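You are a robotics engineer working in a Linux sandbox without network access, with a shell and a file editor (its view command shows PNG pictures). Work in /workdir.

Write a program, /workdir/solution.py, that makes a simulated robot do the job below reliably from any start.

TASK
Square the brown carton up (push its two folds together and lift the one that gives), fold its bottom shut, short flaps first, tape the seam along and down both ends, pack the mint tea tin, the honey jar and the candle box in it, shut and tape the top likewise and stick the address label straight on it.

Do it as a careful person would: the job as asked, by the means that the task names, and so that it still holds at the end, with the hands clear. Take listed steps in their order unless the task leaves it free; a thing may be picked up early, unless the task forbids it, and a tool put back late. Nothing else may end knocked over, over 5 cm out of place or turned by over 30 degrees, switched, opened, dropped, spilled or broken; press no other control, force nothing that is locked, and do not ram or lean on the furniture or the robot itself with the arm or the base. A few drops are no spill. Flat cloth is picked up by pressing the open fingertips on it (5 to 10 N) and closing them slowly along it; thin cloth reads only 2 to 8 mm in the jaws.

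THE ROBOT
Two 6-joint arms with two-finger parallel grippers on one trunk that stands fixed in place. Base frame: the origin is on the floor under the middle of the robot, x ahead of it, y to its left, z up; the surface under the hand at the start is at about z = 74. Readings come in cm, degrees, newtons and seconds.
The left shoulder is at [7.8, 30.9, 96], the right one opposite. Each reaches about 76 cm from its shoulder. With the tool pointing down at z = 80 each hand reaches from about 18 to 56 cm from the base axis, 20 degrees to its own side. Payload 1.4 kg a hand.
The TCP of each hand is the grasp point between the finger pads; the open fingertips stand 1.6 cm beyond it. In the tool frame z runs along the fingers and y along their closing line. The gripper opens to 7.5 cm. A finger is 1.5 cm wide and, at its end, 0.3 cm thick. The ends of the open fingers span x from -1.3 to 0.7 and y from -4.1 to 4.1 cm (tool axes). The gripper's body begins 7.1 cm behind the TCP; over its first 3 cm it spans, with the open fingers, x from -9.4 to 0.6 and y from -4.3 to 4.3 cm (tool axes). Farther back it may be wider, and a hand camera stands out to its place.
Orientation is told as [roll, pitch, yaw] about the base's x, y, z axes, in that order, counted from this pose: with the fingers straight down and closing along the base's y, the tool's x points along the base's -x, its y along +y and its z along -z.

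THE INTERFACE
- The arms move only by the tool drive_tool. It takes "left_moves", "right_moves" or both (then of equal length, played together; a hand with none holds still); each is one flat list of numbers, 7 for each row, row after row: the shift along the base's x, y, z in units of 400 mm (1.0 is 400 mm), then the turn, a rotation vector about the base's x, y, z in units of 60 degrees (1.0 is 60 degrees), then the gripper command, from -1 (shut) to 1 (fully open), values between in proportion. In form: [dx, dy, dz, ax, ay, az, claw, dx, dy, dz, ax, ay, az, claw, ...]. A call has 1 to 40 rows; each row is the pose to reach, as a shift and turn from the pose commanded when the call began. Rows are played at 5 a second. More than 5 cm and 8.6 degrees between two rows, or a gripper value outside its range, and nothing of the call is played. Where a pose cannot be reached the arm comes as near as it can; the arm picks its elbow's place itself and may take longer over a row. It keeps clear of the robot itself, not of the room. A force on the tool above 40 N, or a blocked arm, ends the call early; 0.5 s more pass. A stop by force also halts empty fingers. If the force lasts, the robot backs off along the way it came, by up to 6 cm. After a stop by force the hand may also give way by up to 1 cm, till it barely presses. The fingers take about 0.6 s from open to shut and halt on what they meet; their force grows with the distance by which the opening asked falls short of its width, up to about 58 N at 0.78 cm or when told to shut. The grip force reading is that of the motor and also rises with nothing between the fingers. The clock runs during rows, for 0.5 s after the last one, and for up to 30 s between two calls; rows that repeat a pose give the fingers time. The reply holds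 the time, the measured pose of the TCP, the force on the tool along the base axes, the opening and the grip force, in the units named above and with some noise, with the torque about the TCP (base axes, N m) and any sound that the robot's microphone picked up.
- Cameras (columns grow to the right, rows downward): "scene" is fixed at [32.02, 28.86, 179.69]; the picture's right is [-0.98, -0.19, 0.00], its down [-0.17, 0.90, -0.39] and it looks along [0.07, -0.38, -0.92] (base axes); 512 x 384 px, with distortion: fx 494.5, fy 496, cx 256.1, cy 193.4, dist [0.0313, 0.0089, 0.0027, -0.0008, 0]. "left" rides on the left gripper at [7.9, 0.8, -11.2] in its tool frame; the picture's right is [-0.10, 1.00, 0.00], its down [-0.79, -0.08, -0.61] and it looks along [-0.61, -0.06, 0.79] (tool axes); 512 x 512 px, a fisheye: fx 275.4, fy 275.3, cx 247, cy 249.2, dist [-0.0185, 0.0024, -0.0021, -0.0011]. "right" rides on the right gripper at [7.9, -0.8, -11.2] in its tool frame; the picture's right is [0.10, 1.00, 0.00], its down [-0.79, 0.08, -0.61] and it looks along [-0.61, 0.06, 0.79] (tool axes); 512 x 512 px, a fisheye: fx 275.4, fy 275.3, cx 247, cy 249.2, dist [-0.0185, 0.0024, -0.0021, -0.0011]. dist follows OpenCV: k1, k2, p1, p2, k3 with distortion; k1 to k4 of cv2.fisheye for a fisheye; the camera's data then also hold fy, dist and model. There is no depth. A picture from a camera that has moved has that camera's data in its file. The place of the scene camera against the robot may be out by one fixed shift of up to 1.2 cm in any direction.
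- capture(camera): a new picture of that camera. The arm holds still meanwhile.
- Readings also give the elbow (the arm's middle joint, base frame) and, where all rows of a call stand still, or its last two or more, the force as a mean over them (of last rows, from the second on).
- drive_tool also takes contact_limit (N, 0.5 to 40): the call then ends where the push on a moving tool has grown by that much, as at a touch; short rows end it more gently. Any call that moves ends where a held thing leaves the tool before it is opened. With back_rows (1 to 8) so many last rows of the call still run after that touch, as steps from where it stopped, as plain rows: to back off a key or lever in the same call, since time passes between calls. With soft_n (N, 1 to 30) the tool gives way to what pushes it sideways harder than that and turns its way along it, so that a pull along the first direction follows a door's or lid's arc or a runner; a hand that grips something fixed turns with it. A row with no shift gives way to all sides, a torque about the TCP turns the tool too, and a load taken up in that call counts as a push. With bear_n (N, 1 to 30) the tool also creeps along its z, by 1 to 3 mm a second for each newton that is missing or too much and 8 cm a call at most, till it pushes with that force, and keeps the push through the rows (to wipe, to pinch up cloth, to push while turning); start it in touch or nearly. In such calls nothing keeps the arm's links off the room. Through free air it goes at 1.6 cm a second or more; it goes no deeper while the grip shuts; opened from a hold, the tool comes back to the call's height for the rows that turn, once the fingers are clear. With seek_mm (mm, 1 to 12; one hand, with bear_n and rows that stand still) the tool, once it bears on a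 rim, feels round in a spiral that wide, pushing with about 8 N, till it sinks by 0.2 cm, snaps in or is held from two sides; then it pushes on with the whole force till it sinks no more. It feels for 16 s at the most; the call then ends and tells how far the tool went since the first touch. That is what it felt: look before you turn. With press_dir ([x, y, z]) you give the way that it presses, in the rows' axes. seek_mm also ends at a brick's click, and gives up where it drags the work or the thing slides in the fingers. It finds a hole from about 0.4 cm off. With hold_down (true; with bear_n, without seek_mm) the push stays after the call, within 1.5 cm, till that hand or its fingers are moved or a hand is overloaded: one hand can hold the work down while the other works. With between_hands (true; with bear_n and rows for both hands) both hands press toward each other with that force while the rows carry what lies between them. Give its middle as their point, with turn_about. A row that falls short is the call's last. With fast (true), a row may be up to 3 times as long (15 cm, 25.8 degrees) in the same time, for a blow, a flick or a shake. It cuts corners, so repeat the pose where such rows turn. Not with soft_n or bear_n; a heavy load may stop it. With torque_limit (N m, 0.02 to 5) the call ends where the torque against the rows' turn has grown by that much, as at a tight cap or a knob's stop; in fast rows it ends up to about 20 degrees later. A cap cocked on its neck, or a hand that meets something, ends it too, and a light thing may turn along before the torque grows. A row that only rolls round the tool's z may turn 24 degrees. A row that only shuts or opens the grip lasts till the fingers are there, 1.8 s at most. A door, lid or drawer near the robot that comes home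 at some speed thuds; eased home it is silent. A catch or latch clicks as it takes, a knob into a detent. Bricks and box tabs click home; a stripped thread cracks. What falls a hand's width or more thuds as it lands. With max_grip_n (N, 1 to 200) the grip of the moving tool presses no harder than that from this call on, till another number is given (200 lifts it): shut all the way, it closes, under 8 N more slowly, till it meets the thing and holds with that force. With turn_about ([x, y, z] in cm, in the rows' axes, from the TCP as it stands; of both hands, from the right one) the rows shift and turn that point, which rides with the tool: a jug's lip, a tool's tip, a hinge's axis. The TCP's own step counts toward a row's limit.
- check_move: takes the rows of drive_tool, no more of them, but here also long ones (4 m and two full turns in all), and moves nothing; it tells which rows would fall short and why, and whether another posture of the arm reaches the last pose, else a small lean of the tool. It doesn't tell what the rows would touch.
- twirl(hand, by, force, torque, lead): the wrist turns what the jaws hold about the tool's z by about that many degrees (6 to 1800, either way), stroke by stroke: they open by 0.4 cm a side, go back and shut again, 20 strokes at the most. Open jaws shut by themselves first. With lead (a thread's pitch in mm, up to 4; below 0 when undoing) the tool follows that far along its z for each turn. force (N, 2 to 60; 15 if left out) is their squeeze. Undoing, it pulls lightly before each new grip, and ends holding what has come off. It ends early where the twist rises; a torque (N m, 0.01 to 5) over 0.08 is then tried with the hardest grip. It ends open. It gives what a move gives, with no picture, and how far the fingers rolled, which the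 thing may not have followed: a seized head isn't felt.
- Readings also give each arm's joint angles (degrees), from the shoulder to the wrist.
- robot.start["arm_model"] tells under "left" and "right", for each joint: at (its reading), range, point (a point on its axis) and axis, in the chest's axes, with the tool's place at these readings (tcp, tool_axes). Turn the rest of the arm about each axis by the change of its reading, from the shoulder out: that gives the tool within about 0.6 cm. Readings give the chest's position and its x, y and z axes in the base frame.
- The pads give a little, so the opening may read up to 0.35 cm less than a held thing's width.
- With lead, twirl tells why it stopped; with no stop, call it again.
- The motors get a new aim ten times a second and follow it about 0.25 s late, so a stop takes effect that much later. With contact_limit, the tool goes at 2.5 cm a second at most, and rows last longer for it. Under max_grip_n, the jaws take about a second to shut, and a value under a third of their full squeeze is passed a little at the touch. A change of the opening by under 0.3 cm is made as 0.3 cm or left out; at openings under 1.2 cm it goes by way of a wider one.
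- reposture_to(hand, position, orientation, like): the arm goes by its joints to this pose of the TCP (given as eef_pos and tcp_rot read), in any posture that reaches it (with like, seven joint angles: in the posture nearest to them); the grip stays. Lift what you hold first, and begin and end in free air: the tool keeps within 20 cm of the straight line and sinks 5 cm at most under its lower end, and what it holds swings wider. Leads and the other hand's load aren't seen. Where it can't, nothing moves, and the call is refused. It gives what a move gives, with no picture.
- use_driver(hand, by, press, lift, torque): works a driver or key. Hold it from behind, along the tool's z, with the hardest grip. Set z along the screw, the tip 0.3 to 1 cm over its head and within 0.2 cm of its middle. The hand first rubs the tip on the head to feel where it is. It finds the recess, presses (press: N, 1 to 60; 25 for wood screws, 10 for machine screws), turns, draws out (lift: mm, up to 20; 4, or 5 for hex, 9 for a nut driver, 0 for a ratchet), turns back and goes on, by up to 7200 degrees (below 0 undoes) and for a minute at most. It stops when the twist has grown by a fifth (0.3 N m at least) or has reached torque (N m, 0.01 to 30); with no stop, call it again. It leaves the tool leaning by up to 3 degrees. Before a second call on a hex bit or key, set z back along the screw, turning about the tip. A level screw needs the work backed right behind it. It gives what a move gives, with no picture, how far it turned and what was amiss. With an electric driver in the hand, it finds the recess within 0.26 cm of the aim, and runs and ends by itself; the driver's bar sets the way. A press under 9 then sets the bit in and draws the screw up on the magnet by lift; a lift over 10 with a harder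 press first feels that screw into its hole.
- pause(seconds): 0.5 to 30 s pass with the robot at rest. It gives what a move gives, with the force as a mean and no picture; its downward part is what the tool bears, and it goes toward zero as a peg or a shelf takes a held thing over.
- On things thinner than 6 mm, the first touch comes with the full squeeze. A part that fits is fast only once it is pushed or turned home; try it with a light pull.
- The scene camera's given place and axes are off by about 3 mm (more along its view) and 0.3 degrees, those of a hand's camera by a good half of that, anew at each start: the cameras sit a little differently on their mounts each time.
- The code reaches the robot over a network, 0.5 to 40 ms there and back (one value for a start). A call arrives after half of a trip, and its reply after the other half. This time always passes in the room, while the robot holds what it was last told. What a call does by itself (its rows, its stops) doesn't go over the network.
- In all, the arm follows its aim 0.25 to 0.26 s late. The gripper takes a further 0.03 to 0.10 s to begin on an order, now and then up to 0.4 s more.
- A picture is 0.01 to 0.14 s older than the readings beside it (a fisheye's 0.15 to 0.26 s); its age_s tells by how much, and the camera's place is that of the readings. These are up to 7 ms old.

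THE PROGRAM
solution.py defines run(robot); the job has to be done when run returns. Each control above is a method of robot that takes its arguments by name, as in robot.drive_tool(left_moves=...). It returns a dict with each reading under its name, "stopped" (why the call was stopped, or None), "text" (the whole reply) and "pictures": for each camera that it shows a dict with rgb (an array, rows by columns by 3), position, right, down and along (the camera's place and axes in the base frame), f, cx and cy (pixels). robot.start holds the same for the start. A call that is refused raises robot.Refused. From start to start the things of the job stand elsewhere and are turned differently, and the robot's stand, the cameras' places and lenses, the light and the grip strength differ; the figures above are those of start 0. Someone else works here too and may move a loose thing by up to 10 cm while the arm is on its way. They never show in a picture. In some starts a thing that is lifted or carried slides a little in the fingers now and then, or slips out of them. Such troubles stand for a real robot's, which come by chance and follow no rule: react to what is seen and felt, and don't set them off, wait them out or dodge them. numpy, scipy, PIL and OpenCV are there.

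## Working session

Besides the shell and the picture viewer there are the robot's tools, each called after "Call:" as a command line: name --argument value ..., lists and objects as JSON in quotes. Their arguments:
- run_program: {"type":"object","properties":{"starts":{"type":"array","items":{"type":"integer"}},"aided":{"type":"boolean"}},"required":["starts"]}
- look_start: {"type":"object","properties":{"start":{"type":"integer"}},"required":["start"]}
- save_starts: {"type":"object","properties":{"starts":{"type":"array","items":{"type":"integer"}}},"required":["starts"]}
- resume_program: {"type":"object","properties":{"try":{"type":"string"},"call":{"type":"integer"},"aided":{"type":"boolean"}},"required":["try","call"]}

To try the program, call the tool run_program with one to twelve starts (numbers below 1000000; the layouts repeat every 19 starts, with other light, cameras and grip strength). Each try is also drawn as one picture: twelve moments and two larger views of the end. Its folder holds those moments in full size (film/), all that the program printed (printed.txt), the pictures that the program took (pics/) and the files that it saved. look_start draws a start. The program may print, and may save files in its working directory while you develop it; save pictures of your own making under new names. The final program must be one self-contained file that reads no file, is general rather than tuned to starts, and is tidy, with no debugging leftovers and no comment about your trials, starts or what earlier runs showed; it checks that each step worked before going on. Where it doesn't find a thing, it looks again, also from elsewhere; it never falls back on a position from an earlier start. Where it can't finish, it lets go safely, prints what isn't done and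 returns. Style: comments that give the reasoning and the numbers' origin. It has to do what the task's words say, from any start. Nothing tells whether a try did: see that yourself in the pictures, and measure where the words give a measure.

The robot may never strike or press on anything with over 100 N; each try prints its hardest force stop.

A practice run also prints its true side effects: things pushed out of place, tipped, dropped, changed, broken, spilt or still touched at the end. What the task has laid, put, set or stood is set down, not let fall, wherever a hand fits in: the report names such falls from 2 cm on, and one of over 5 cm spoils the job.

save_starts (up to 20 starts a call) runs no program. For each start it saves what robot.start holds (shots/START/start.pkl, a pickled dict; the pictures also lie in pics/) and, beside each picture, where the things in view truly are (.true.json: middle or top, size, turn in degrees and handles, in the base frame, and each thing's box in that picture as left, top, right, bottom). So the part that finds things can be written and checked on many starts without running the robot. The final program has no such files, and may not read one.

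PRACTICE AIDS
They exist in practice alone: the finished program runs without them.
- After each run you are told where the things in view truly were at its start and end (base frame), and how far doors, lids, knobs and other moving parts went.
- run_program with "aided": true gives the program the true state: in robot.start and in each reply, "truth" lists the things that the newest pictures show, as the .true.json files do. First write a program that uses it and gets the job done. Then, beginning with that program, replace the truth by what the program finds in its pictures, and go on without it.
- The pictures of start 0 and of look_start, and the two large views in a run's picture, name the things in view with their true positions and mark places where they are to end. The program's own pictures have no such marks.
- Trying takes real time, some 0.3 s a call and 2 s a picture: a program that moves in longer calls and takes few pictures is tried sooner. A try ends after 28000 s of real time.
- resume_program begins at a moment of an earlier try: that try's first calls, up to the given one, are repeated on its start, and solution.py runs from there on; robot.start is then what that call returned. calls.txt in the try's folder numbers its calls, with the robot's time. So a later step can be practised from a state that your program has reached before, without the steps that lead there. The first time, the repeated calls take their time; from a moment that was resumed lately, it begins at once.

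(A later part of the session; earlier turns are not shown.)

```bash
cd /workdir; cat p/i_square.py
```

```text
# ---------------------------------------------------------------- squaring the carton up

def part_way(carton, change, share):
    """The carton when this share of a change to its fields is made."""
    return replace(carton, **{name: getattr(carton, name) * (1 - share) + to * share for name, to in change.items()})


def flat_place(bench):
    """Where the flat carton leaves room for a leaning hand at each fold, and far enough out to be taken by a flap."""
    flat = bench.carton
    outline = rectangle(0, 0, 0, LENGTH + WIDTH, HEIGHT + 2 * FLAP, 4)[:, 0]
    hands = grid([-26.5, -23, 21], [-6, -2, 2, 6], [5])
    wish = (np.clip(flat.x, 39, 43), np.clip(flat.y, -26, -20), np.clip(flat.yaw, -90, -78))
    gun = bench.things.pop(GUN.name)
    place = bench.best_place(flat, wish, (2, 4, 6), np.vstack([balls(outline, 1.5), balls(hands, 3.5)]))
    bench.note(gun)
    return place


def fold_points(carton, skew):
    """Fingertip points: at the lower left crease, and beside the upper right one when the walls stand at this angle.

    The flat carton gives at 15 to 25 N if the right finger bears on the upper board of its fold. On the lower one it locks.
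    """
    R = rz(carton.yaw)
    crease = vec(carton.x, carton.y, TABLE) + R @ X * (LENGTH - WIDTH * cos(carton.skew)) / 2
    height = WIDTH * sin(skew) - np.interp(skew, (FLAT, 30), (0.4, 1.7))
    return crease + R @ vec(-LENGTH - 0.25, 0, 0.1), crease + R @ vec(0.45 + WIDTH * cos(skew), 0, height)


def open_carton(bench):
    """Slides the carton into the open between the fingers, pushes its folds together and lifts the right one."""
    enough = 45 - 3 * bench.failures
    # An open carton that has been dropped nearer to the robot leaves no room for a hand at its flap, and is slid out again.
    if not bench.carton.lying or bench.carton.skew > enough and bench.carton.x > 32.5:
        return
    rig, left, right = bench.rig, bench.left, bench.right
    place, force = flat_place(bench), min(29 + bench.failures, 31)
    # The stages, at keys 0 to 2: as it lies, at its new place, and open as far as the left finger lets it.
    start = bench.carton.skew if bench.carton.skew > 10 else FLAT
    skews = (start, start, 102)

    def state(key):
        return part_way(bench.carton, dict(x=place.x, y=place.y, yaw=place.yaw), min(key, 1))

    def rotations(most, *leans):
        """The fingers' flat side toward the fold, with a lean from leans[key] across it, and at most this one along it."""
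        def choose(key):
            along, out, flip = grid(np.linspace(-1, 1, 13) * (most if key == 1 else 30), leans[key], (0, 180)).T
            return rz(state(key).yaw) @ rx(along) @ ry(out) @ rz(90 + flip) @ DOWN
        return choose

    # The left finger leans out of the rising wall's way. The right one stands upright: its wedge then meets the upper board.
    choices = {left: rotations(10, (-4, -10, -16, -22, -28), (-30,), (-39,)), right: rotations(30, (-4, 1), (1,), (6,))}
    paths = {arm: lambda key, i=i: fold_points(state(key), np.interp(key, range(3), skews))[i] for i, arm in ((1, right), (0, left))}
    things = Space(BODY + boxes_of(bench.others('carton')), [TABLE_TOP])
    poses, level = {}, {left: 0, right: 0}

    def pose(arm, key, out=0.0, up=0.0, squeeze=0.0):
        p, R = poses[arm](key)
        inward = rz(state(key).yaw) @ X * arm.side
        # The left finger is kept on the table, or it rides up over the thin fold.
        bearing = inward * 2 - Z * (2 + squeeze / 10) if arm is left and up == 0 else NO_FORCE
        return p - inward * out + Z * (up + level[arm]), R, inward * squeeze + bearing

    def hover(_):
        poses.update(plan_tips(rig, paths, range(3), lambda arm, key: things, choices, stiff=6))
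        return {arm: pose(arm, 0, out=1, up=6)[:2] for arm in paths}

    def go(keys, squeezes, **options):
        rig.follow({arm: [pose(arm, key, squeeze=push) for key, push in np.broadcast(keys, squeezes)] for arm in paths}, **options)

    def swing(*angles):
        """The squeeze that holds the carton open falls as it opens, as in a toggle."""
        angles = np.concatenate([np.linspace(a, b, 2 + int(abs(b - a) / 3)) for a, b in zip(angles, angles[1:])])
        keys = np.interp(angles, skews[1:], (1, 2))
        go(keys, np.interp(angles, (10, 14, 22, 30, 45, 60, 72), (force, force - 3, 17, 11, 6, 3.5, 2)) if start == FLAT else 3)
        return slack()

    def slack():
        """How much closer the fingers have come than planned."""
        print('  slack', '%.1f' % ((left.lag - right.lag) @ rz(place.yaw) @ X))  # DEV
        return (left.lag - right.lag) @ rz(place.yaw) @ X

    bench.approach('carton', hover, gap=0)
    rig.follow({arm: [pose(arm, 0, out=1, up=1.5), pose(arm, 0, out=1, up=0.2), pose(arm, 0, out=1)] for arm in paths})
    if start == FLAT:
        # The fold is only 0.8 cm thick, so the right finger feels for the table. After a failure it stays lower.
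        rig.move(right, (*pose(right, 0, out=1, up=-0.5)[:2], -3 * Z), hold=3)
        level[right] = np.clip(right.lag[2], -0.7, 0.7) - 0.3 * (bench.failures % 2)
        print('  level %.1f' % right.lag[2])  # DEV
    for keys in ((0, 0, 0), np.linspace(0, 1, 9)):
        go(keys, 5 if start == FLAT else 2, step=0.6)
        if slack() > 3:
            raise Trouble("a finger slipped off the carton's fold")
    opened = replace(bench.note(place), skew=50).slid(WIDTH / 2 * (cos(50) - cos(start)))
    bench.doubts = [opened]
    if start == FLAT:
        # The right fold is raised a little, so that it is free to give while the squeeze grows.
        go(np.interp((FLAT, FLAT, 5, 7.5, 10), skews[1:], (1, 2)), (8, 11, 14, 14, 14))
        for push in np.linspace(17, force, 5):
            go(np.interp([10], skews[1:], (1, 2)), push, hold=2)
    # Where the carton has only tilted up, flat as it was, the fingers stay too far apart.
    if swing(max(start, 10), max(start, 45)) < -1.2:
        go(np.linspace(1.4, 1, 12), 6)
        rig.follow({arm: [pose(arm, 1, out=2, up=1)] for arm in paths})
        raise Trouble('the carton does not open')
    swing(45, skews[2])
    rig.robot.pause(seconds=8)
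    # The right finger may have slid over the upper fold, so it stays high until it is past it.
    high, last = np.interp((62, 44), skews[1:], (1, 2))
    go(np.linspace(2, high, 9), 0)
    rig.follow({left: [pose(left, last), pose(left, last, out=1.5, up=1.5)],
                right: [pose(right, high, out=5, up=0.5), pose(right, last, out=1.5)]})
    park(rig, left, bench.space('carton').plus(opened.boxes()))
    # Right before the shoulder its flap is hard to reach, so it is pushed into the room that the left hand has left.
    room = [box_distance(opened.slid(-far).edges()[0], things.things).min() for far in range(25)]
    far = next(far for far in range(25) if opened.slid(-far).y > -21 or room[far] < min(3.5, room[0] - 0.5) or far == 24)
    bench.doubts = [opened.slid(-far)]
    rig.move(right, pose(right, last, out=-far), pose(right, last, out=3 - far))
    if bench.settle_doubt(skew=14).skew < enough:
        raise Trouble('the carton does not stay open')


def pinch(carton, name, x, bend=0, back=0):
    """A pose with a flap between the jaws, or that far back from there, the hand bent against the flap by this angle.

    x: offset along the hinge, the hand's turn in the flap's plane, a half turn about the fingers, and the grip's depth.
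    """
    hinge, out, _ = carton.flap(name, getattr(carton, name))
    _, up, fold = carton.flap(name, getattr(carton, name) + bend)
    along = np.cross(fold, up)
    R = np.stack([along, fold, up], -1) @ ry(x[..., 1]) @ rz(180 * (x[..., 2] > 0)) @ DOWN
    return hinge + along * x[..., :1] + out * (FLAP - x[..., 3:4]) + unit(out + 2 * up) * back, R


def cramp(x):
    """The cost of a pinch in which the flap's edge comes near the gripper's body, 7.1 cm behind the pads, or the camera."""
    R = ry(x[:, 1]) @ rz(180 * (x[:, 2] > 0)) @ DOWN
    points = point_of(x[:, 0], 0, -x[:, 3]) + np.array([R @ vec(-9.4, 0, -7.1), R @ vec(-4.5, 0, -7.1), R @ vec(8.6, 0, -12.1)])
    room = box_distance(points, [box((0, 0, -FLAP), (LENGTH, LENGTH, 2 * FLAP))]).T - (0, 0, 2)
    return 30 * np.maximum(1.2 - room.min(1), 0) ** 2


def take_flaps(rig, poses):
    """Shuts the jaws of each arm on a flap. poses(back): {arm: pose}."""
    rig.follow({arm: [poses(6)[arm], pose] for arm, pose in poses(0).items()})
    if max(norm(arm.lag) for arm in poses(0)) > 1.8:
        raise Trouble("a finger met the edge of the carton's flap")
    for arm in poses(0):
        arm.grip = 0
    rig.follow({arm: [pose] for arm, pose in poses(0).items()}, hold=6, max_grip_n=30)
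    if not all(0.15 < arm.gap < 1 for arm in poses(0)):
        raise Trouble("the fingers missed the carton's flap")


class FlapGrips:
    """Each hand holds one of two opposite flaps. Their moves are told as changes to the carton's fields."""

    def __init__(self, bench, names, farthest, last):
        """Takes the flaps. farthest: the largest change that the hands will have to make. last: where they will let go."""
        self.bench, self.rig, self.last, self.plans = bench, bench.rig, last, {}
        self.names = dict(zip(self.rig.arms, names if names == SHORT else names[::-1]))
        carton = bench.approach('carton', lambda carton: self.plan(carton, replace(carton, **farthest)), gap=4.5, skew=4)
        take_flaps(self.rig, lambda back: self.poses(carton, back))

    def pose(self, arm, carton, x, back):
        """x[4]: how far the hand leans outward at least, which keeps the two apart while the carton is still narrow."""
        name = self.names[arm]
        return pinch(carton, name, x, np.clip(-x[..., 4] - getattr(carton, name), -20, 0), back)

    def poses(self, carton, back=0):
        return {arm: self.pose(arm, carton, x, back) for arm, x in self.plans.items()}

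    def plan(self, carton, farthest):
        self.plans.clear()
        for arm in self.rig.arms * 2:
            other, reach = self.rig.other(arm), 7 if self.names[arm] in LONG else 4

            def cost(x):
                total = norm(x[:, [0, 1, 4]] / (3, 20, 8)) ** 2 + 3 * (3.5 - x[:, 3]) + cramp(x)
                # A flap that cannot give way blocks the jaws' rack, which crosses the gap 5.3 cm behind the pads.
                total += 30 * np.maximum(x[:, 3] + 0.6 - 5.3 * cos(x[:, 1]), 0) ** 2
                for now, back in ((carton, 0), (carton, 6), (farthest, 0), (replace(carton, **self.last), 6)):
                    loose = [now.boxes()[4 + (SHORT + LONG).index(name)] for name in SHORT + LONG if name not in self.names.values()]
                    space = self.bench.space('carton').plus(work=loose)
                    if other in self.plans:
                        space = space.beside(other, other.solve(*self.pose(other, now, self.plans[other], back))[0], 4.5)
                    total = posture_cost(arm, *self.pose(arm, now, x, back), 4.5, space, total, 1.5, 200)
                return total

            self.plans[arm], _ = search(cost, (-reach, -55, -1, 2.2, 0), (reach, 55, 1, 3.5, 20), 800, 3)
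            cost(self.plans[arm][None]); print('  hand pair', arm.name, self.plans[arm], '%.0f' % _)  # DEV
        return self.poses(carton, 6)

    def go(self, change, **options):
        """The flaps swing round their hinges, so the way is taken in steps of a few degrees."""
        carton = self.bench.carton
        count = 1 + int(max(abs(to - getattr(carton, name)) for name, to in change.items()) / 6)
        way = [self.poses(part_way(carton, change, share)) for share in np.arange(1, count + 1) / count]
        self.rig.follow({arm: [poses[arm] for poses in way] for arm in self.plans}, **options)
        self.bench.note(replace(carton, **change))

    def let_go(self):
        """Waits until the creases have set, and eases the flaps back to where they will stay."""
        self.rig.robot.pause(seconds=7)
        for arm in self.rig.arms:
            arm.trim = np.zeros(6)
        self.go(self.last)
        for arm in self.rig.arms:
            arm.grip = 3.5
        self.go(self.last, hold=3)
        self.rig.follow({arm: [pose] for arm, pose in self.poses(self.bench.carton, 6).items()}, step=1.5)


def shear(bench, held):
    """Each hand takes a long flap of the standing carton, and they move past each other till the walls meet at this angle.

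    The flaps are bent outward meanwhile, which clears the way for the short ones.
    """
    grips = FlapGrips(bench, LONG, dict(skew=held, near=-55, far=-55), dict(skew=90, near=-20, far=-20))
    bench.doubts = [replace(bench.carton, skew=skew, near=-20, far=-20) for skew in np.linspace(90, bench.carton.skew, 3)]
    grips.go(dict(near=-20, far=-20))
    grips.go(dict(skew=held), hold=6, steer=bench.rig.arms)
    grips.go(dict(near=-55, far=-55), hold=3)
    grips.go(dict(near=-5, far=-5))
    grips.let_go()
    return bench.settle_doubt(skew=14)


def set_square(bench):
    """Card springs back by a third, so the creases have to be held at about 140 degrees to stay square."""
    held = 142
    for _ in range(4):
        if abs(bench.carton.skew - 90) < 4:
            return
        before = bench.carton.skew
        skew = shear(bench, held if before < 90 else 65).skew
        held = min(held + (90 - skew) / 0.62, 155)
    raise Trouble('the carton does not stay square')


# ---------------------------------------------------------------- moving it and turning it over

def stands_at(carton, place, slack=2.5):
    """slack: in cm, and in two degrees."""
    return not carton.lying and max(norm((carton.x - place.x, carton.y - place.y)), abs(carton.yaw - place.yaw) / 2) < slack


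def slide(bench, place, slack=2.5):
    """Slides the standing carton to this place. Fingertips slip on its walls, so two opposite corners sit in the open jaws."""
    rig, aim, gap, plans = bench.rig, dict(x=place.x, y=place.y, yaw=place.yaw), 4.5, {}
    # Squeezed across its corners, a carton with no tape on it would go out of square.
    squeeze = 6 if bench.carton.under else 1

    def corner(arm, carton):
        middle, half, _ = carton.wall(arm.name)
        return middle + half * arm.side + 2 * Z

    def straddle(arm, carton, x, off=0):
        """x: the hand's turn from the line that halves the corner, its roll, its lean and a half turn about the fingers."""
        halving = carton.R @ rz(45 - 90 * arm.side)
        # A right angle lies on the half circle over the two fingertips. Board and fingers take up 0.8 cm.
        middle = rz(-x[..., 0])[..., 0] * gap / 2 * cos(x[..., 1:2]) - X * (0.8 + off)
        R = rz(x[..., 0]) @ rx(x[..., 1]) @ ry(-x[..., 2]) @ rz(180 * (x[..., 3] > 0)) @ DOWN
        return tip_at(corner(arm, carton) + middle @ halving.T, halving @ R)

    def hover(carton):
        def cost(arm, x):
            total = norm(x[:, :2] / (12, 25)) ** 2
            for now in carton, replace(carton, **aim):
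                for off in 0, 3.5:
                    total = posture_cost(arm, *straddle(arm, now, x, off), gap, bench.space('carton').plus(work=now.boxes()), total, 1.5)
            return total

        plans.update(best_hand([arm], cost, (-22, -35, 15, -1), (22, 35, 85, 1), "take the carton's corner") for arm in rig.arms)
        return {arm: straddle(arm, carton, x, 3.5) for arm, x in plans.items()}

    def go(carton, holds):
        """The table's friction holds the soft arms back. In line with the two, only the lag that they share is due to it."""
        along = unit(corner(rig.right, carton) - corner(rig.left, carton))
        rig.follow({arm: [(*straddle(arm, carton, x), (along * arm.side * squeeze + making_up[arm]) * hold) for hold in holds]
                    for arm, x in plans.items()}, step=0.7)
        across, shared = np.cross(Z, along), (rig.left.lag + rig.right.lag) @ along / 2
        for arm in rig.arms:
            making_up[arm] = making_up[arm] - along * shared - across * (arm.lag @ across)
            if norm(arm.lag) > 4:
                raise Trouble("a hand slipped off the carton's corner")

    for tries_left in (2, 1, 0):
        if stands_at(bench.carton, place, slack if tries_left else slack + 1.2):
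            return
        if not tries_left:
            raise Trouble('the carton has not come to its place')
        start, making_up = bench.approach('carton', hover, gap), dict.fromkeys(rig.arms, NO_FORCE)
        end = replace(start, **aim)
        for arm in rig.arms:
            rig.settle(arm)
        go(start, np.linspace(0, 1, 6))
        for share in *np.linspace(0, 1, 3 + int(max(norm(corner(arm, end) - corner(arm, start)) for arm in rig.arms) / 2))[1:], 1, 1:
            # With both fingers on the carton the robot may take it for held, and then for lost.
            with suppress(Lost):
                go(bench.note(part_way(start, aim, share)), [1])
        with suppress(Lost):
            go(end, np.linspace(1, 0, 6))
        for arm in rig.arms:
            arm.grip = gap + 1
        rig.follow({arm: [straddle(arm, end, x), straddle(arm, end, x, 3.5)] for arm, x in plans.items()})
        bench.look(end, *rig.arms, aim=True)
        print('  SLIDE err', fmt([getattr(bench.carton, k) - to for k, to in aim.items()]), *[x.round() for x in plans.values()], flaps_text())  # DEV


def carry(bench, place, arms):
    """Takes the carton by its far long flap, the upper one as it lies, and stands it at this place with that end up.

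    The hand keeps its hold; returns a function that lets go.
    """
    rig, plan = bench.rig, []

    def state(carton, x, share):
        """x[4] and x[5]: the flap's bend as the carton lies and as it stands, which spares the wrist its extremes."""
        bent = replace(carton, far=-x[..., 4]) if carton.lying else carton
        return part_way(bent, dict(x=place.x, y=place.y, yaw=place.yaw, lying=0, far=x[..., 5] if carton.lying else carton.far), share)

    def pose(carton, x, share, back=0):
        if share:
            return pinch(state(carton, x, share), 'far', x, 0, back)
        return pinch(carton, 'far', x, state(carton, x, 0).far - carton.far, back)

    def hover(carton):
        def cost(arm, x):
            space = bench.space('carton').beside(rig.other(arm))
            # Held beside its centre of mass, the carton would turn in the jaws.
            total = norm((x[:, [0, 1, 4, 5]] - (WIDTH / 2 * cos(carton.skew), 0, 0, 0)) / (2, 25, 14, 6)) ** 2
            total += 2 * (3.5 - x[:, 3]) + cramp(x)
            for share, up, back in (0, 0, 0), (0, 0, 6), (1, 0, 0), (1, 0, 6), (0.25, 4, 0), (0.5, 4, 0), (0.75, 4, 0), (1, 4, 0):
                p, R = pose(carton, x, share, back)
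                work = () if up else state(carton, x[0], share).boxes()[:7]
                total = posture_cost(arm, p + up * carton.lying * Z, R, 4, space.plus(work=work), total, 1.5)
            return total

        plan[:] = arm, x = best_hand(arms, cost, (-6, -50, -1, 2.4, 5, 0), (7, 50, 1, 3.5, 48, 15), 'take the carton by its flap')
        return {arm: pose(carton, x, 0, 6)}

    def let_go():
        rig.jaws(arm, 3)
        rig.move(arm, pose(carton, x, 1, 6), step=1.5)

    for arm in rig.arms:
        park(rig, arm, bench.space())
    carton = bench.approach('carton', hover, gap=6)
    arm, x = plan
    take_flaps(rig, lambda back: {arm: pose(carton, x, 0, back)})
    bench.doubts = [carton] if carton.lying else []
    bench.note(replace(state(carton, x, 1), far=0 if carton.lying else carton.far))
    way = [pose(carton, x, share) for share in np.linspace(0.01, 1, 10)]
    rig.move(arm, *[(p + Z * min(4, 2 + i) * carton.lying, R) for i, (p, R) in enumerate(way)], step=1.5)
    rig.settle(arm)
    # Jaws that shut at an angle to the flap hold it about a centimetre nearer to its edge.
    rig.move(arm, raised(way[-1], 1.2 * carton.lying), step=0.6, hold=2)
    return let_go


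def stand_up(bench, place, slack=2.5):
    if not stands_at(bench.carton, place, slack):
        carry(bench, place, bench.rig.arms)()
        if bench.look(bench.carton, *bench.rig.arms, aim=True, skew=8).lying:
            raise Trouble('the carton does not stand')


def tip_over(bench):
    """Tips the carton off its open flaps and onto its far wall, by pressing on its taped bottom near that edge.

    At 30 degrees or a little more the flaps slip back on the table, so it lies down almost in place.
    """
    rig, arm, plan = bench.rig, bench.right, []

    def press(carton, x, angle, slip=0):
        """x: the hand's outward lean at the start and 11 cm farther out, its lean along the edge and a half turn.

        slip: how far the flaps have come back. The hand's narrow side faces the rising bottom.
        """
        lever = rx(-angle) @ vec(0, -2, HEIGHT + FLAP + 0.1)
        lean = x[..., 0] + (x[..., 1] - x[..., 0]) * (lever[1] + 2 - slip) / 11
        R = carton.R @ rx(lean) @ rz(180 * (x[..., 3] > 0)) @ ry(x[..., 2]) @ DOWN
        return *tip_at(carton.at(*lever + (0, WIDTH / 2 + 0.2 - slip, -HEIGHT / 2 - FLAP)), R), -5 * carton.R @ unit(lever)

    def hover(carton):
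        def cost(_, x):
            space, total = bench.space('carton').beside(bench.left), norm(x[:, :3] / (15, 8, 15)) ** 2
            for angle, slip, up in (42, 0, 0), (0, 0, 0), (0, 0, 3), (52, 8, 0), (52, 8, 6):
                pose = raised(press(carton, x, angle, slip), up)
                total = posture_cost(arm, *pose, 0, space.plus(work=() if angle else carton.boxes()), total, 1.5, keep=100)
            return total

        plan[:] = best_hand([arm], cost, (-10, -10, -30, -1), (30, 45, 10, 1), 'tip the carton over')[1:]
        return {arm: raised(press(carton, *plan, 0), 3)}

    park(rig, bench.left, bench.space())
    carton = bench.approach('carton', hover, gap=0)
    rig.move(arm, raised(press(carton, *plan, 0), 2))
    rig.settle(arm)
    # Once it lies, the open end counts as the upper one.
    bench.doubts = [Carton(*carton.at(0, 8, 0)[:2], carton.yaw, under=90, lying=1)]
    rig.move(arm, press(carton, *plan, 0)[:2], *[press(carton, *plan, angle) for angle in (0, 0, 0, *range(18))])
    borne = arm.lag[2]
    for angle in range(18, 43, 3):
        rig.move(arm, press(carton, *plan, angle))
        print('  tip', angle, fmt(arm.lag @ carton.R))  # DEV
        if arm.lag[2] < borne - 1.5:
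            break
    rig.move(arm, press(carton, *plan, 52, 8)[:2], raised(press(carton, *plan, 52, 8), 6), step=0.6)
    if not bench.settle_doubt(skew=6).lying:
        raise Trouble('the carton does not tip over')
```

```bash
cd /workdir; cat p/b_robot.py p/d_calib.py
```

```text
# ---------------------------------------------------------------- arms

# The joints are springs. These stiffnesses (N m/rad) and the friction in Arm.lead are fitted to the difference
# between commanded and measured joint angles; the gears' give (degrees per N m) and play to the cameras' places.
STIFFNESS = vec(80, 80, 80, 10, 10, 10)
GIVE = vec(0, 0.045, 0.08, 0.53, 0.9, 0)
PLAY = vec(0.14, 0.04, 0, 0.04, 0.08, 0.17)
TRIM_LIMIT = vec(4, 4, 4, 12, 12, 8)      # degrees of extra lead, about 12 N at the fingertips
NO_FORCE = np.zeros(3)


class Arm:
    """One arm. Joint angles are always those that it reports; poses are where the tool truly is."""

    def __init__(self, name, reply):
        self.name, self.side = name, 1 if name == 'left' else -1
        self.offsets, self.shift = np.zeros(6), np.zeros(3)       # of the joints' zeros and of the whole arm
        self.eye_shift, self.eye_turn = np.zeros(3), np.eye(3)    # of the camera on its mount
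        self.let_go()
        self.read(reply)
        self.rest()
        self.grip = self.gap

    def let_go(self):
        self.cargo = None                 # what it carries, as it last stood, and the tool's pose in that thing's frame
        self.held = np.zeros((0, 4))      # balls (x, y, z, radius) that fill what it carries, in the tool frame
        self.load = (0, np.zeros(3))      # that thing's weight and centre of mass

    def read(self, reply):
        angles = Rotation.from_euler('xyz', reply[self.name + '_tcp_rot'], degrees=True)
        self.reading = vec(*reply[self.name + '_eef_pos']), angles.as_matrix() @ DOWN
        # Both are rounded, so their mean is finer than either. The third of the seven joints never moves.
        self.q = (inverse(self.side, *self.reading) + np.delete(reply[self.name + '_joint angles'], 2)) / 2
        self.gap = reply[self.name + '_finger_gap']

    def rest(self):
        """Takes the place where the arm stands as its aim, as the robot does after a stop."""
        self.command, self.aim = self.reading, self.q.copy()
        self.heading, self.trim = np.zeros(6), np.zeros(6)

    def true(self, q):
        return q + self.offsets + GIVE * weight_torques(q + self.offsets)

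    def pose_at(self, q):
        p, R = forward(self.side, self.true(q))
        return p + self.shift, R

    @property
    def pose(self):
        return self.pose_at(self.q)

    @property
    def goal(self):
        return self.pose_at(self.aim)

    @property
    def tip(self):
        p, R = self.pose
        return p + R @ TIP

    @property
    def lag(self):
        """How far the fingertips stand from their aim: the surest sign of contact on these soft arms."""
        p, R = self.goal
        return self.tip - p - R @ TIP

    def margin(self, q):
        """Degrees to the nearest joint limit, which binds the true and the reported angle, or to a stretched elbow."""
        low, high = q + np.minimum(self.offsets, 0), q + np.maximum(self.offsets, 0)
        return np.minimum(np.minimum(low - Q_MIN, Q_MAX - high).min(-1) - 1.5, low[..., 2] - 34)

    def solve(self, p, R):
        q = inverse(self.side, p - self.shift, R)
        q = q - GIVE * weight_torques(q) - self.offsets
        return q, self.margin(q)

    def lead(self, q, heading, push):
        """How far the command must lie beyond q for the arm to get there and push with this force (and torque)."""
        p, R, joints, axes = chain(self.side, q + self.offsets)

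        def torques(point, force):
            return vec(*[np.cross(point - joint, force) @ axis for joint, axis in zip(joints, axes)]) / 100

        wanted = torques(p, push[:3]) + torques(p + R @ self.load[1], Z * self.load[0])
        if len(push) == 6:
            wanted += np.array(axes) @ push[3:] / 100
        # Friction grows with the weight that a joint bears.
        borne = weight_torques(q + self.offsets)
        friction = vec(0.3, 0.25, 0.3, 0.5, 0.58, 0.55) + vec(0, 0.11, 0.11, 0.4, 1.2, 0) * abs(borne)
        return np.degrees(wanted / STIFFNESS) + heading * friction + vec(0, 0, -0.2, 0, 0, 0) + self.trim


class Rig:
    """The robot's controls in terms of true poses and of forces."""

    def __init__(self, robot):
        self.robot = robot
        self.left, self.right = self.arms = Arm('left', robot.start), Arm('right', robot.start)
        self.scene_shift, self.scene_turn = np.zeros(3), np.eye(3)

    def other(self, arm):
        return self.right if arm is self.left else self.left

    def capture(self, name):
        return Camera(name, self.robot.capture(camera=name)['pictures'][name], self)

    def play(self, rows, **options):
        """Runs {arm: [(joint angles, force), ...]}, all lists equally long."""
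        commands = {}
        for arm, own in rows.items():
            before, heading, commands[arm] = arm.aim, arm.heading, []
            for q, push in own:
                # Friction turns round as soon as a joint has gone a tenth of a degree the other way.
                heading = np.clip(heading + (q - before) / 0.1, -1, 1)
                ahead = np.clip(q + arm.lead(q, heading, push), Q_MIN + 0.3, Q_MAX - 0.3)
                commands[arm].append((forward(arm.side, ahead), q, heading))
                before = q
        # The lead may stretch a row beyond the 5 cm and 8.6 degrees that are allowed.
        sequence, last = [], {arm: arm.command for arm in rows}
        for row in zip(*commands.values()):
            row = dict(zip(rows, row))
            count = max(steps_between(last[arm], row[arm][0], 4.9, 8.4) for arm in rows)
            parts = {arm: between(last[arm], row[arm][0], count) for arm in rows}
            sequence += [{arm: (parts[arm][i], *row[arm][1:]) for arm in rows} for i in range(count)]
            last = {arm: row[arm][0] for arm in rows}
        while sequence:
            # A call has up to 40 rows. Its turns count from its start, and would flip round at 180 degrees.
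            turns = [max(norm(rotvec(row[arm][0][1] @ arm.command[1].T)) for arm in rows) for row in sequence[:40]]
            count = next((i for i, turn in enumerate(turns) if turn > 165), 40)
            self.drive(sequence[:count], options)
            sequence = sequence[count:]

    def drive(self, part, options):
        moves = {}
        for arm in part[0]:
            p0, R0 = arm.command
            poses = [row[arm][0] for row in part]
            moves[arm.name + '_moves'] = [float(v) for p, R in poses
                                          for v in (*(p - p0) / 40, *rotvec(R @ R0.T) / 60, arm.grip / 3.75 - 1)]
        try:
            # A row that falls short would leave the commanded pose unknown, so the robot is asked first.
            answer = self.robot.check_move(**moves)['text']
            if 'fall short' in answer:
                raise Unreachable(answer)
            reply = self.robot.drive_tool(**moves, **options)
        except self.robot.Refused as refusal:
            raise Stopped(str(refusal))
        for arm in self.arms:
            arm.read(reply)
        why = reply['stopped'] or ' '.join(line for line in reply['text'].split('\n') if 'out of reach' in line)
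        if why:
            # A stop also makes the arm that held still give up its command.
            for arm in self.arms if reply['stopped'] else part[0]:
                arm.rest()
            raise Lost(why) if 'left the tool' in why else Stopped(why)
        for arm in part[0]:
            arm.command, arm.aim, arm.heading = part[-1][arm]

    def play_easing(self, rows, times, **options):
        """The robot's guard goes by the command, which lies beyond a hand that pushes. Where it objects, that hand eases off."""
        for _ in range(times):
            try:
                return self.play(rows, **options)
            except Unreachable as why:
                rows = {arm: [(q, force * (0.75 if f'{arm.name} hand would fall' in str(why) else 1)) for q, force in own]
                        for arm, own in rows.items()}
        self.play(rows, **options)

    def restate(self, arm):
        """Rows count from the last command. Where the robot's idea of that differs from ours, this tells it outright."""
        p, R = arm.command
        with suppress(self.robot.Refused):
            arm.read(self.robot.reposture_to(hand=arm.name, position=p.tolist(), like=np.insert(arm.q, 2, 0).tolist(),
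                                             orientation=Rotation.from_matrix(R @ DOWN).as_euler('xyz', degrees=True).tolist()))

    def follow(self, paths, step=1.0, hold=0, steer=(), **options):
        """Takes each arm in {arm: [(position, rotation[, force]), ...]} through its poses, in straight lines.

        Arms in steer make up for their lag every third row, and so overcome a resistance that isn't known.
        """
        rows, last = {arm: [] for arm in paths}, {arm: arm.goal for arm in paths}
        for poses in zip(*paths.values()):
            count = max(steps_between(last[arm], pose, step, min(3 * step + 1.5, 7)) for arm, pose in zip(paths, poses))
            for arm, pose in zip(paths, poses):
                for p, R in between(last[arm], pose, count):
                    q, margin = arm.solve(p, R)
                    if margin < -1:
                        raise Trouble(f'the {arm.name} arm cannot reach {p.round()}')
                    rows[arm].append((q, pose[2] if len(pose) > 2 else NO_FORCE))
                last[arm] = pose
        rows = {arm: own + own[-1:] * hold for arm, own in rows.items()}
        total = len(next(iter(rows.values())))
        chunk = 3 if steer else total
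        for i in range(0, total, chunk):
            self.play_easing({arm: own[i:i + chunk] for arm, own in rows.items()}, 2 * (chunk < 9), **options)
            for arm in steer:
                if norm(arm.lag) > 3:
                    raise Trouble(f'the {arm.name} hand is held up')
                arm.trim = np.clip(arm.trim + 0.8 * (arm.aim - arm.q), -TRIM_LIMIT, TRIM_LIMIT)

    def move(self, arm, *poses, **options):
        self.follow({arm: poses}, **options)

    def shift(self, arm, by, **options):
        p, R = arm.goal
        self.move(arm, (p + by, R), **options)

    def settle(self, arm):
        """Works off the few millimetres by which an arm comes to rest beside its aim."""
        for _ in range(3):
            if norm(arm.lag) < 0.15:
                break
            arm.trim = np.clip(arm.trim + 0.8 * (arm.aim - arm.q), -TRIM_LIMIT, TRIM_LIMIT)
            self.move(arm, arm.goal, hold=1)

    def jaws(self, arm, gap, **options):
        arm.grip = float(np.clip(gap, 0, 7.5))
        self.move(arm, arm.goal, hold=6 if gap == 0 else 3, **options)


# ---------------------------------------------------------------- cameras

# What the shut gripper covers of its own camera's picture, and the fisheye's image circle.
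GRIPPER_OUTLINE = np.array([(245, 200), (272, 243), (316, 298), (330, 335), (388, 338), (388, 422), (338, 457), (338, 512),
                            (156, 512), (156, 457), (104, 422), (104, 338), (162, 335), (176, 295), (218, 243)])
HAND_MASK = cv2.fillPoly(cv2.circle(np.zeros((512, 512), np.uint8), (247, 249), 292, 255, -1), [GRIPPER_OUTLINE], 0)


class Camera:
    """One picture with the lens and the place that it was taken from."""

    def __init__(self, name, data, rig):
        self.name, self.rgb = name, data['rgb']
        self.focal, self.centre = vec(data['f'], data.get('fy', data['f'])), vec(data['cx'], data['cy'])
        self.lens, self.fisheye = vec(*data.get('dist', [0] * 5)), data.get('model') == 'fisheye'
        u, _, vt = np.linalg.svd(np.column_stack([data['right'], data['down'], data['along']]))
        self.given = vec(*data['position']), u @ vt
        self.postures = {arm.name: (arm.q - PLAY * arm.heading, arm.gap) for arm in rig.arms}
        self.mask = HAND_MASK if self.fisheye else np.full(self.rgb.shape[:2], 255, np.uint8)
        for arm in rig.arms:
            if arm.name == name:
                p, R = arm.reading
                self.given = (self.given[0] - p) @ R, R.T @ self.given[1]
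        self.place(rig)

    def place(self, rig):
        """Sets the camera's true pose from the rig's calibration."""
        if self.name == 'scene':
            self.p, self.R = self.given[0] + rig.scene_shift, rig.scene_turn @ self.given[1]
        else:
            arm = getattr(rig, self.name)
            p, R = arm.pose_at(self.postures[self.name][0])
            self.p, self.R = p + R @ (self.given[0] + arm.eye_shift), R @ arm.eye_turn @ self.given[1]

    def distort(self, x, y):
        k = self.lens
        r2 = x * x + y * y
        gain = 1 + r2 * (k[0] + r2 * (k[1] + r2 * k[4]))
        return np.stack([x * gain + 2 * k[2] * x * y + k[3] * (r2 + 2 * x * x), y * gain + k[2] * (r2 + 2 * y * y) + 2 * k[3] * x * y], -1)

    def stretch(self, angle):
        k, a2 = self.lens, angle * angle
        return 1 + a2 * (k[0] + a2 * (k[1] + a2 * (k[2] + a2 * k[3])))

    def project(self, points):
        c = (points - self.p) @ self.R
        if self.fisheye:
            r = np.hypot(c[..., 0], c[..., 1]) + 1e-9
            angle = np.minimum(np.arctan2(r, c[..., 2]), 1.4)
            return c[..., :2] * (angle * self.stretch(angle) / r)[..., None] * self.focal + self.centre
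        depth = np.maximum(c[..., 2], 1)
        return self.distort(np.clip(c[..., 0] / depth, -2, 2), np.clip(c[..., 1] / depth, -2, 2)) * self.focal + self.centre

    def rays(self, pixels):
        """Unit vectors toward these pixels, in the camera's axes."""
        seen = (pixels - self.centre) / self.focal
        if self.fisheye:
            r = angle = norm(seen) + 1e-9
            for _ in range(6):
                angle = r / self.stretch(angle)
            return np.c_[seen * (np.sin(angle) / r)[:, None], np.cos(angle)]
        ideal = seen
        for _ in range(6):
            ideal = ideal + seen - self.distort(*ideal.T)
        return unit(np.c_[ideal, np.ones(len(ideal))])
# ---------------------------------------------------------------- calibration

# Before anything has been seen: nothing on the table is over 8 cm high, except for the leaflet on its stand at the back.
UNSEEN = Space(BODY + [box((60, 0, TABLE), (90, 200, 16)), box((62, -17, 87.3), (1, 66, 32.8), ry(36))])


def calibration_postures(arm, count):
    """Postures that spread all joints over the range that the job uses, with the camera toward the back of the table."""
    q = np.random.default_rng(1).uniform((-25, -20, 45, -40, 35, -105), (65, 60, 140, 75, 145, 105), (12000, 6))
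    p, R = forward(arm.side, q)
    inside = (abs(p - vec(38, 15 * arm.side, 96)) < vec(14, 40, 8)).all(1) & (R[:, 2, 2] < -0.2)
    facing = dot(R @ vec(-0.35, 0, 0.94), unit(vec(60, -15, 80) - p - R @ EYE)) > 0.72
    q = q[inside & facing]
    left = list(q[clearance(arm, q, 0, UNSEEN) > 4.5][:count])
    order = [arm.aim]
    while left:
        order.append(left.pop(int(np.argmin([abs(posture - order[-1]).max() for posture in left]))))
    return order[1:]


def matched_rays(views):
    """SIFT matches between all pairs of views: both views' numbers, and both rays in their cameras' axes."""
    found = []
    for view in views:
        sift = cv2.SIFT_create(1200, contrastThreshold=0.02, enable_precise_upscale=True)
        points, looks = sift.detectAndCompute(cv2.cvtColor(view.rgb, cv2.COLOR_RGB2GRAY), view.mask)
        found.append((view.rays(np.array([point.pt for point in points])), np.sqrt(looks / looks.sum(1, keepdims=True))))
    rows = []
    for i, (rays_i, looks_i) in enumerate(found):
        for j, (rays_j, looks_j) in enumerate(found[:i]):
            alike = looks_i @ looks_j.T
            own, partner = np.arange(len(alike)), alike.argmax(1)
            best, mutual = alike[own, partner], alike.argmax(0)[partner] == own
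            alike[own, partner] = 0
            good = mutual & (1 - best < 0.6 * (1 - alike.max(1)))
            if good.sum() >= 8:
                rows.append(np.c_[np.tile((i, j), (good.sum(), 1)), rays_i[good], rays_j[partner[good]]])
    rows = np.vstack(rows)
    rows = rows[::max(1, len(rows) // 10000)]
    return rows[:, 0].astype(int), rows[:, 1].astype(int), rows[:, 2:5], rows[:, 5:]


def ray_misses(views, matches):
    """By how many pixels each pair of rays misses; a hand camera has 275 pixels to the radian."""
    i, j, a, b = matches
    places, axes = np.array([view.p for view in views]), np.array([view.R for view in views])
    a, b, baseline = apply(axes[i], a), apply(axes[j], b), places[j] - places[i]
    plane_a, plane_b = np.cross(baseline, a), np.cross(baseline, b)
    return 275 * dot(plane_a, b) / np.sqrt(dot(plane_a, plane_a) + dot(plane_b, plane_b) + 1e-6)


def fit_rig(rig, views):
    """Sets the joints' zeros, the arms' shifts and the cameras' mounts so that matching rays meet."""
    matches = matched_rays(views)
    # Spread of each unknown beforehand, after what the robot's description says: first the scene camera, then each arm.
    spread = np.r_[[0.8] * 3, [0.3] * 3, np.tile([6] * 6 + [3] * 3 + [0.15] * 3 + [0.2] * 3, 2)]

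    def misses(x):
        rig.scene_shift, rig.scene_turn = x[:3], turned(x[3:6])
        for arm, own in zip(rig.arms, x[6:].reshape(2, -1)):
            arm.offsets, arm.shift, arm.eye_shift, arm.eye_turn = own[:6], own[6:9], own[9:12], turned(own[12:])
        for view in views:
            view.place(rig)
        return ray_misses(views, matches)

    x = np.zeros(len(spread))
    for scale in np.repeat((30, 15, 8, 4, 2, 1, 0.7, 0.7), 2):      # pixels beyond which a match counts less and less
        miss = misses(x)
        weight = 0.3 / scale / (1 + (miss / scale) ** 2)
        slopes = np.array([(misses(x + d) - miss) * 1000 * weight for d in np.eye(len(x)) / 1000])
        x = x - np.linalg.solve(slopes @ slopes.T + np.diag(spread ** -2), slopes @ (miss * weight) + x / spread ** 2)
    if (abs(misses(x)) < 2).mean() < 0.4:
        raise Trouble('the cameras do not agree with one another')


def calibration_views(rig, count=16):
    for arm in rig.arms:
        park(rig, arm, UNSEEN)
    views = [rig.capture('scene')]
    for arm in rig.arms:
        for q in calibration_postures(arm, count):
            # Three rows at rest, because a hand camera's picture is up to a quarter of a second old.
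            travel(rig, arm, arm.pose_at(q), UNSEEN, hold=3)
            views.append(rig.capture(arm.name))
        park(rig, arm, UNSEEN)
    return views
```

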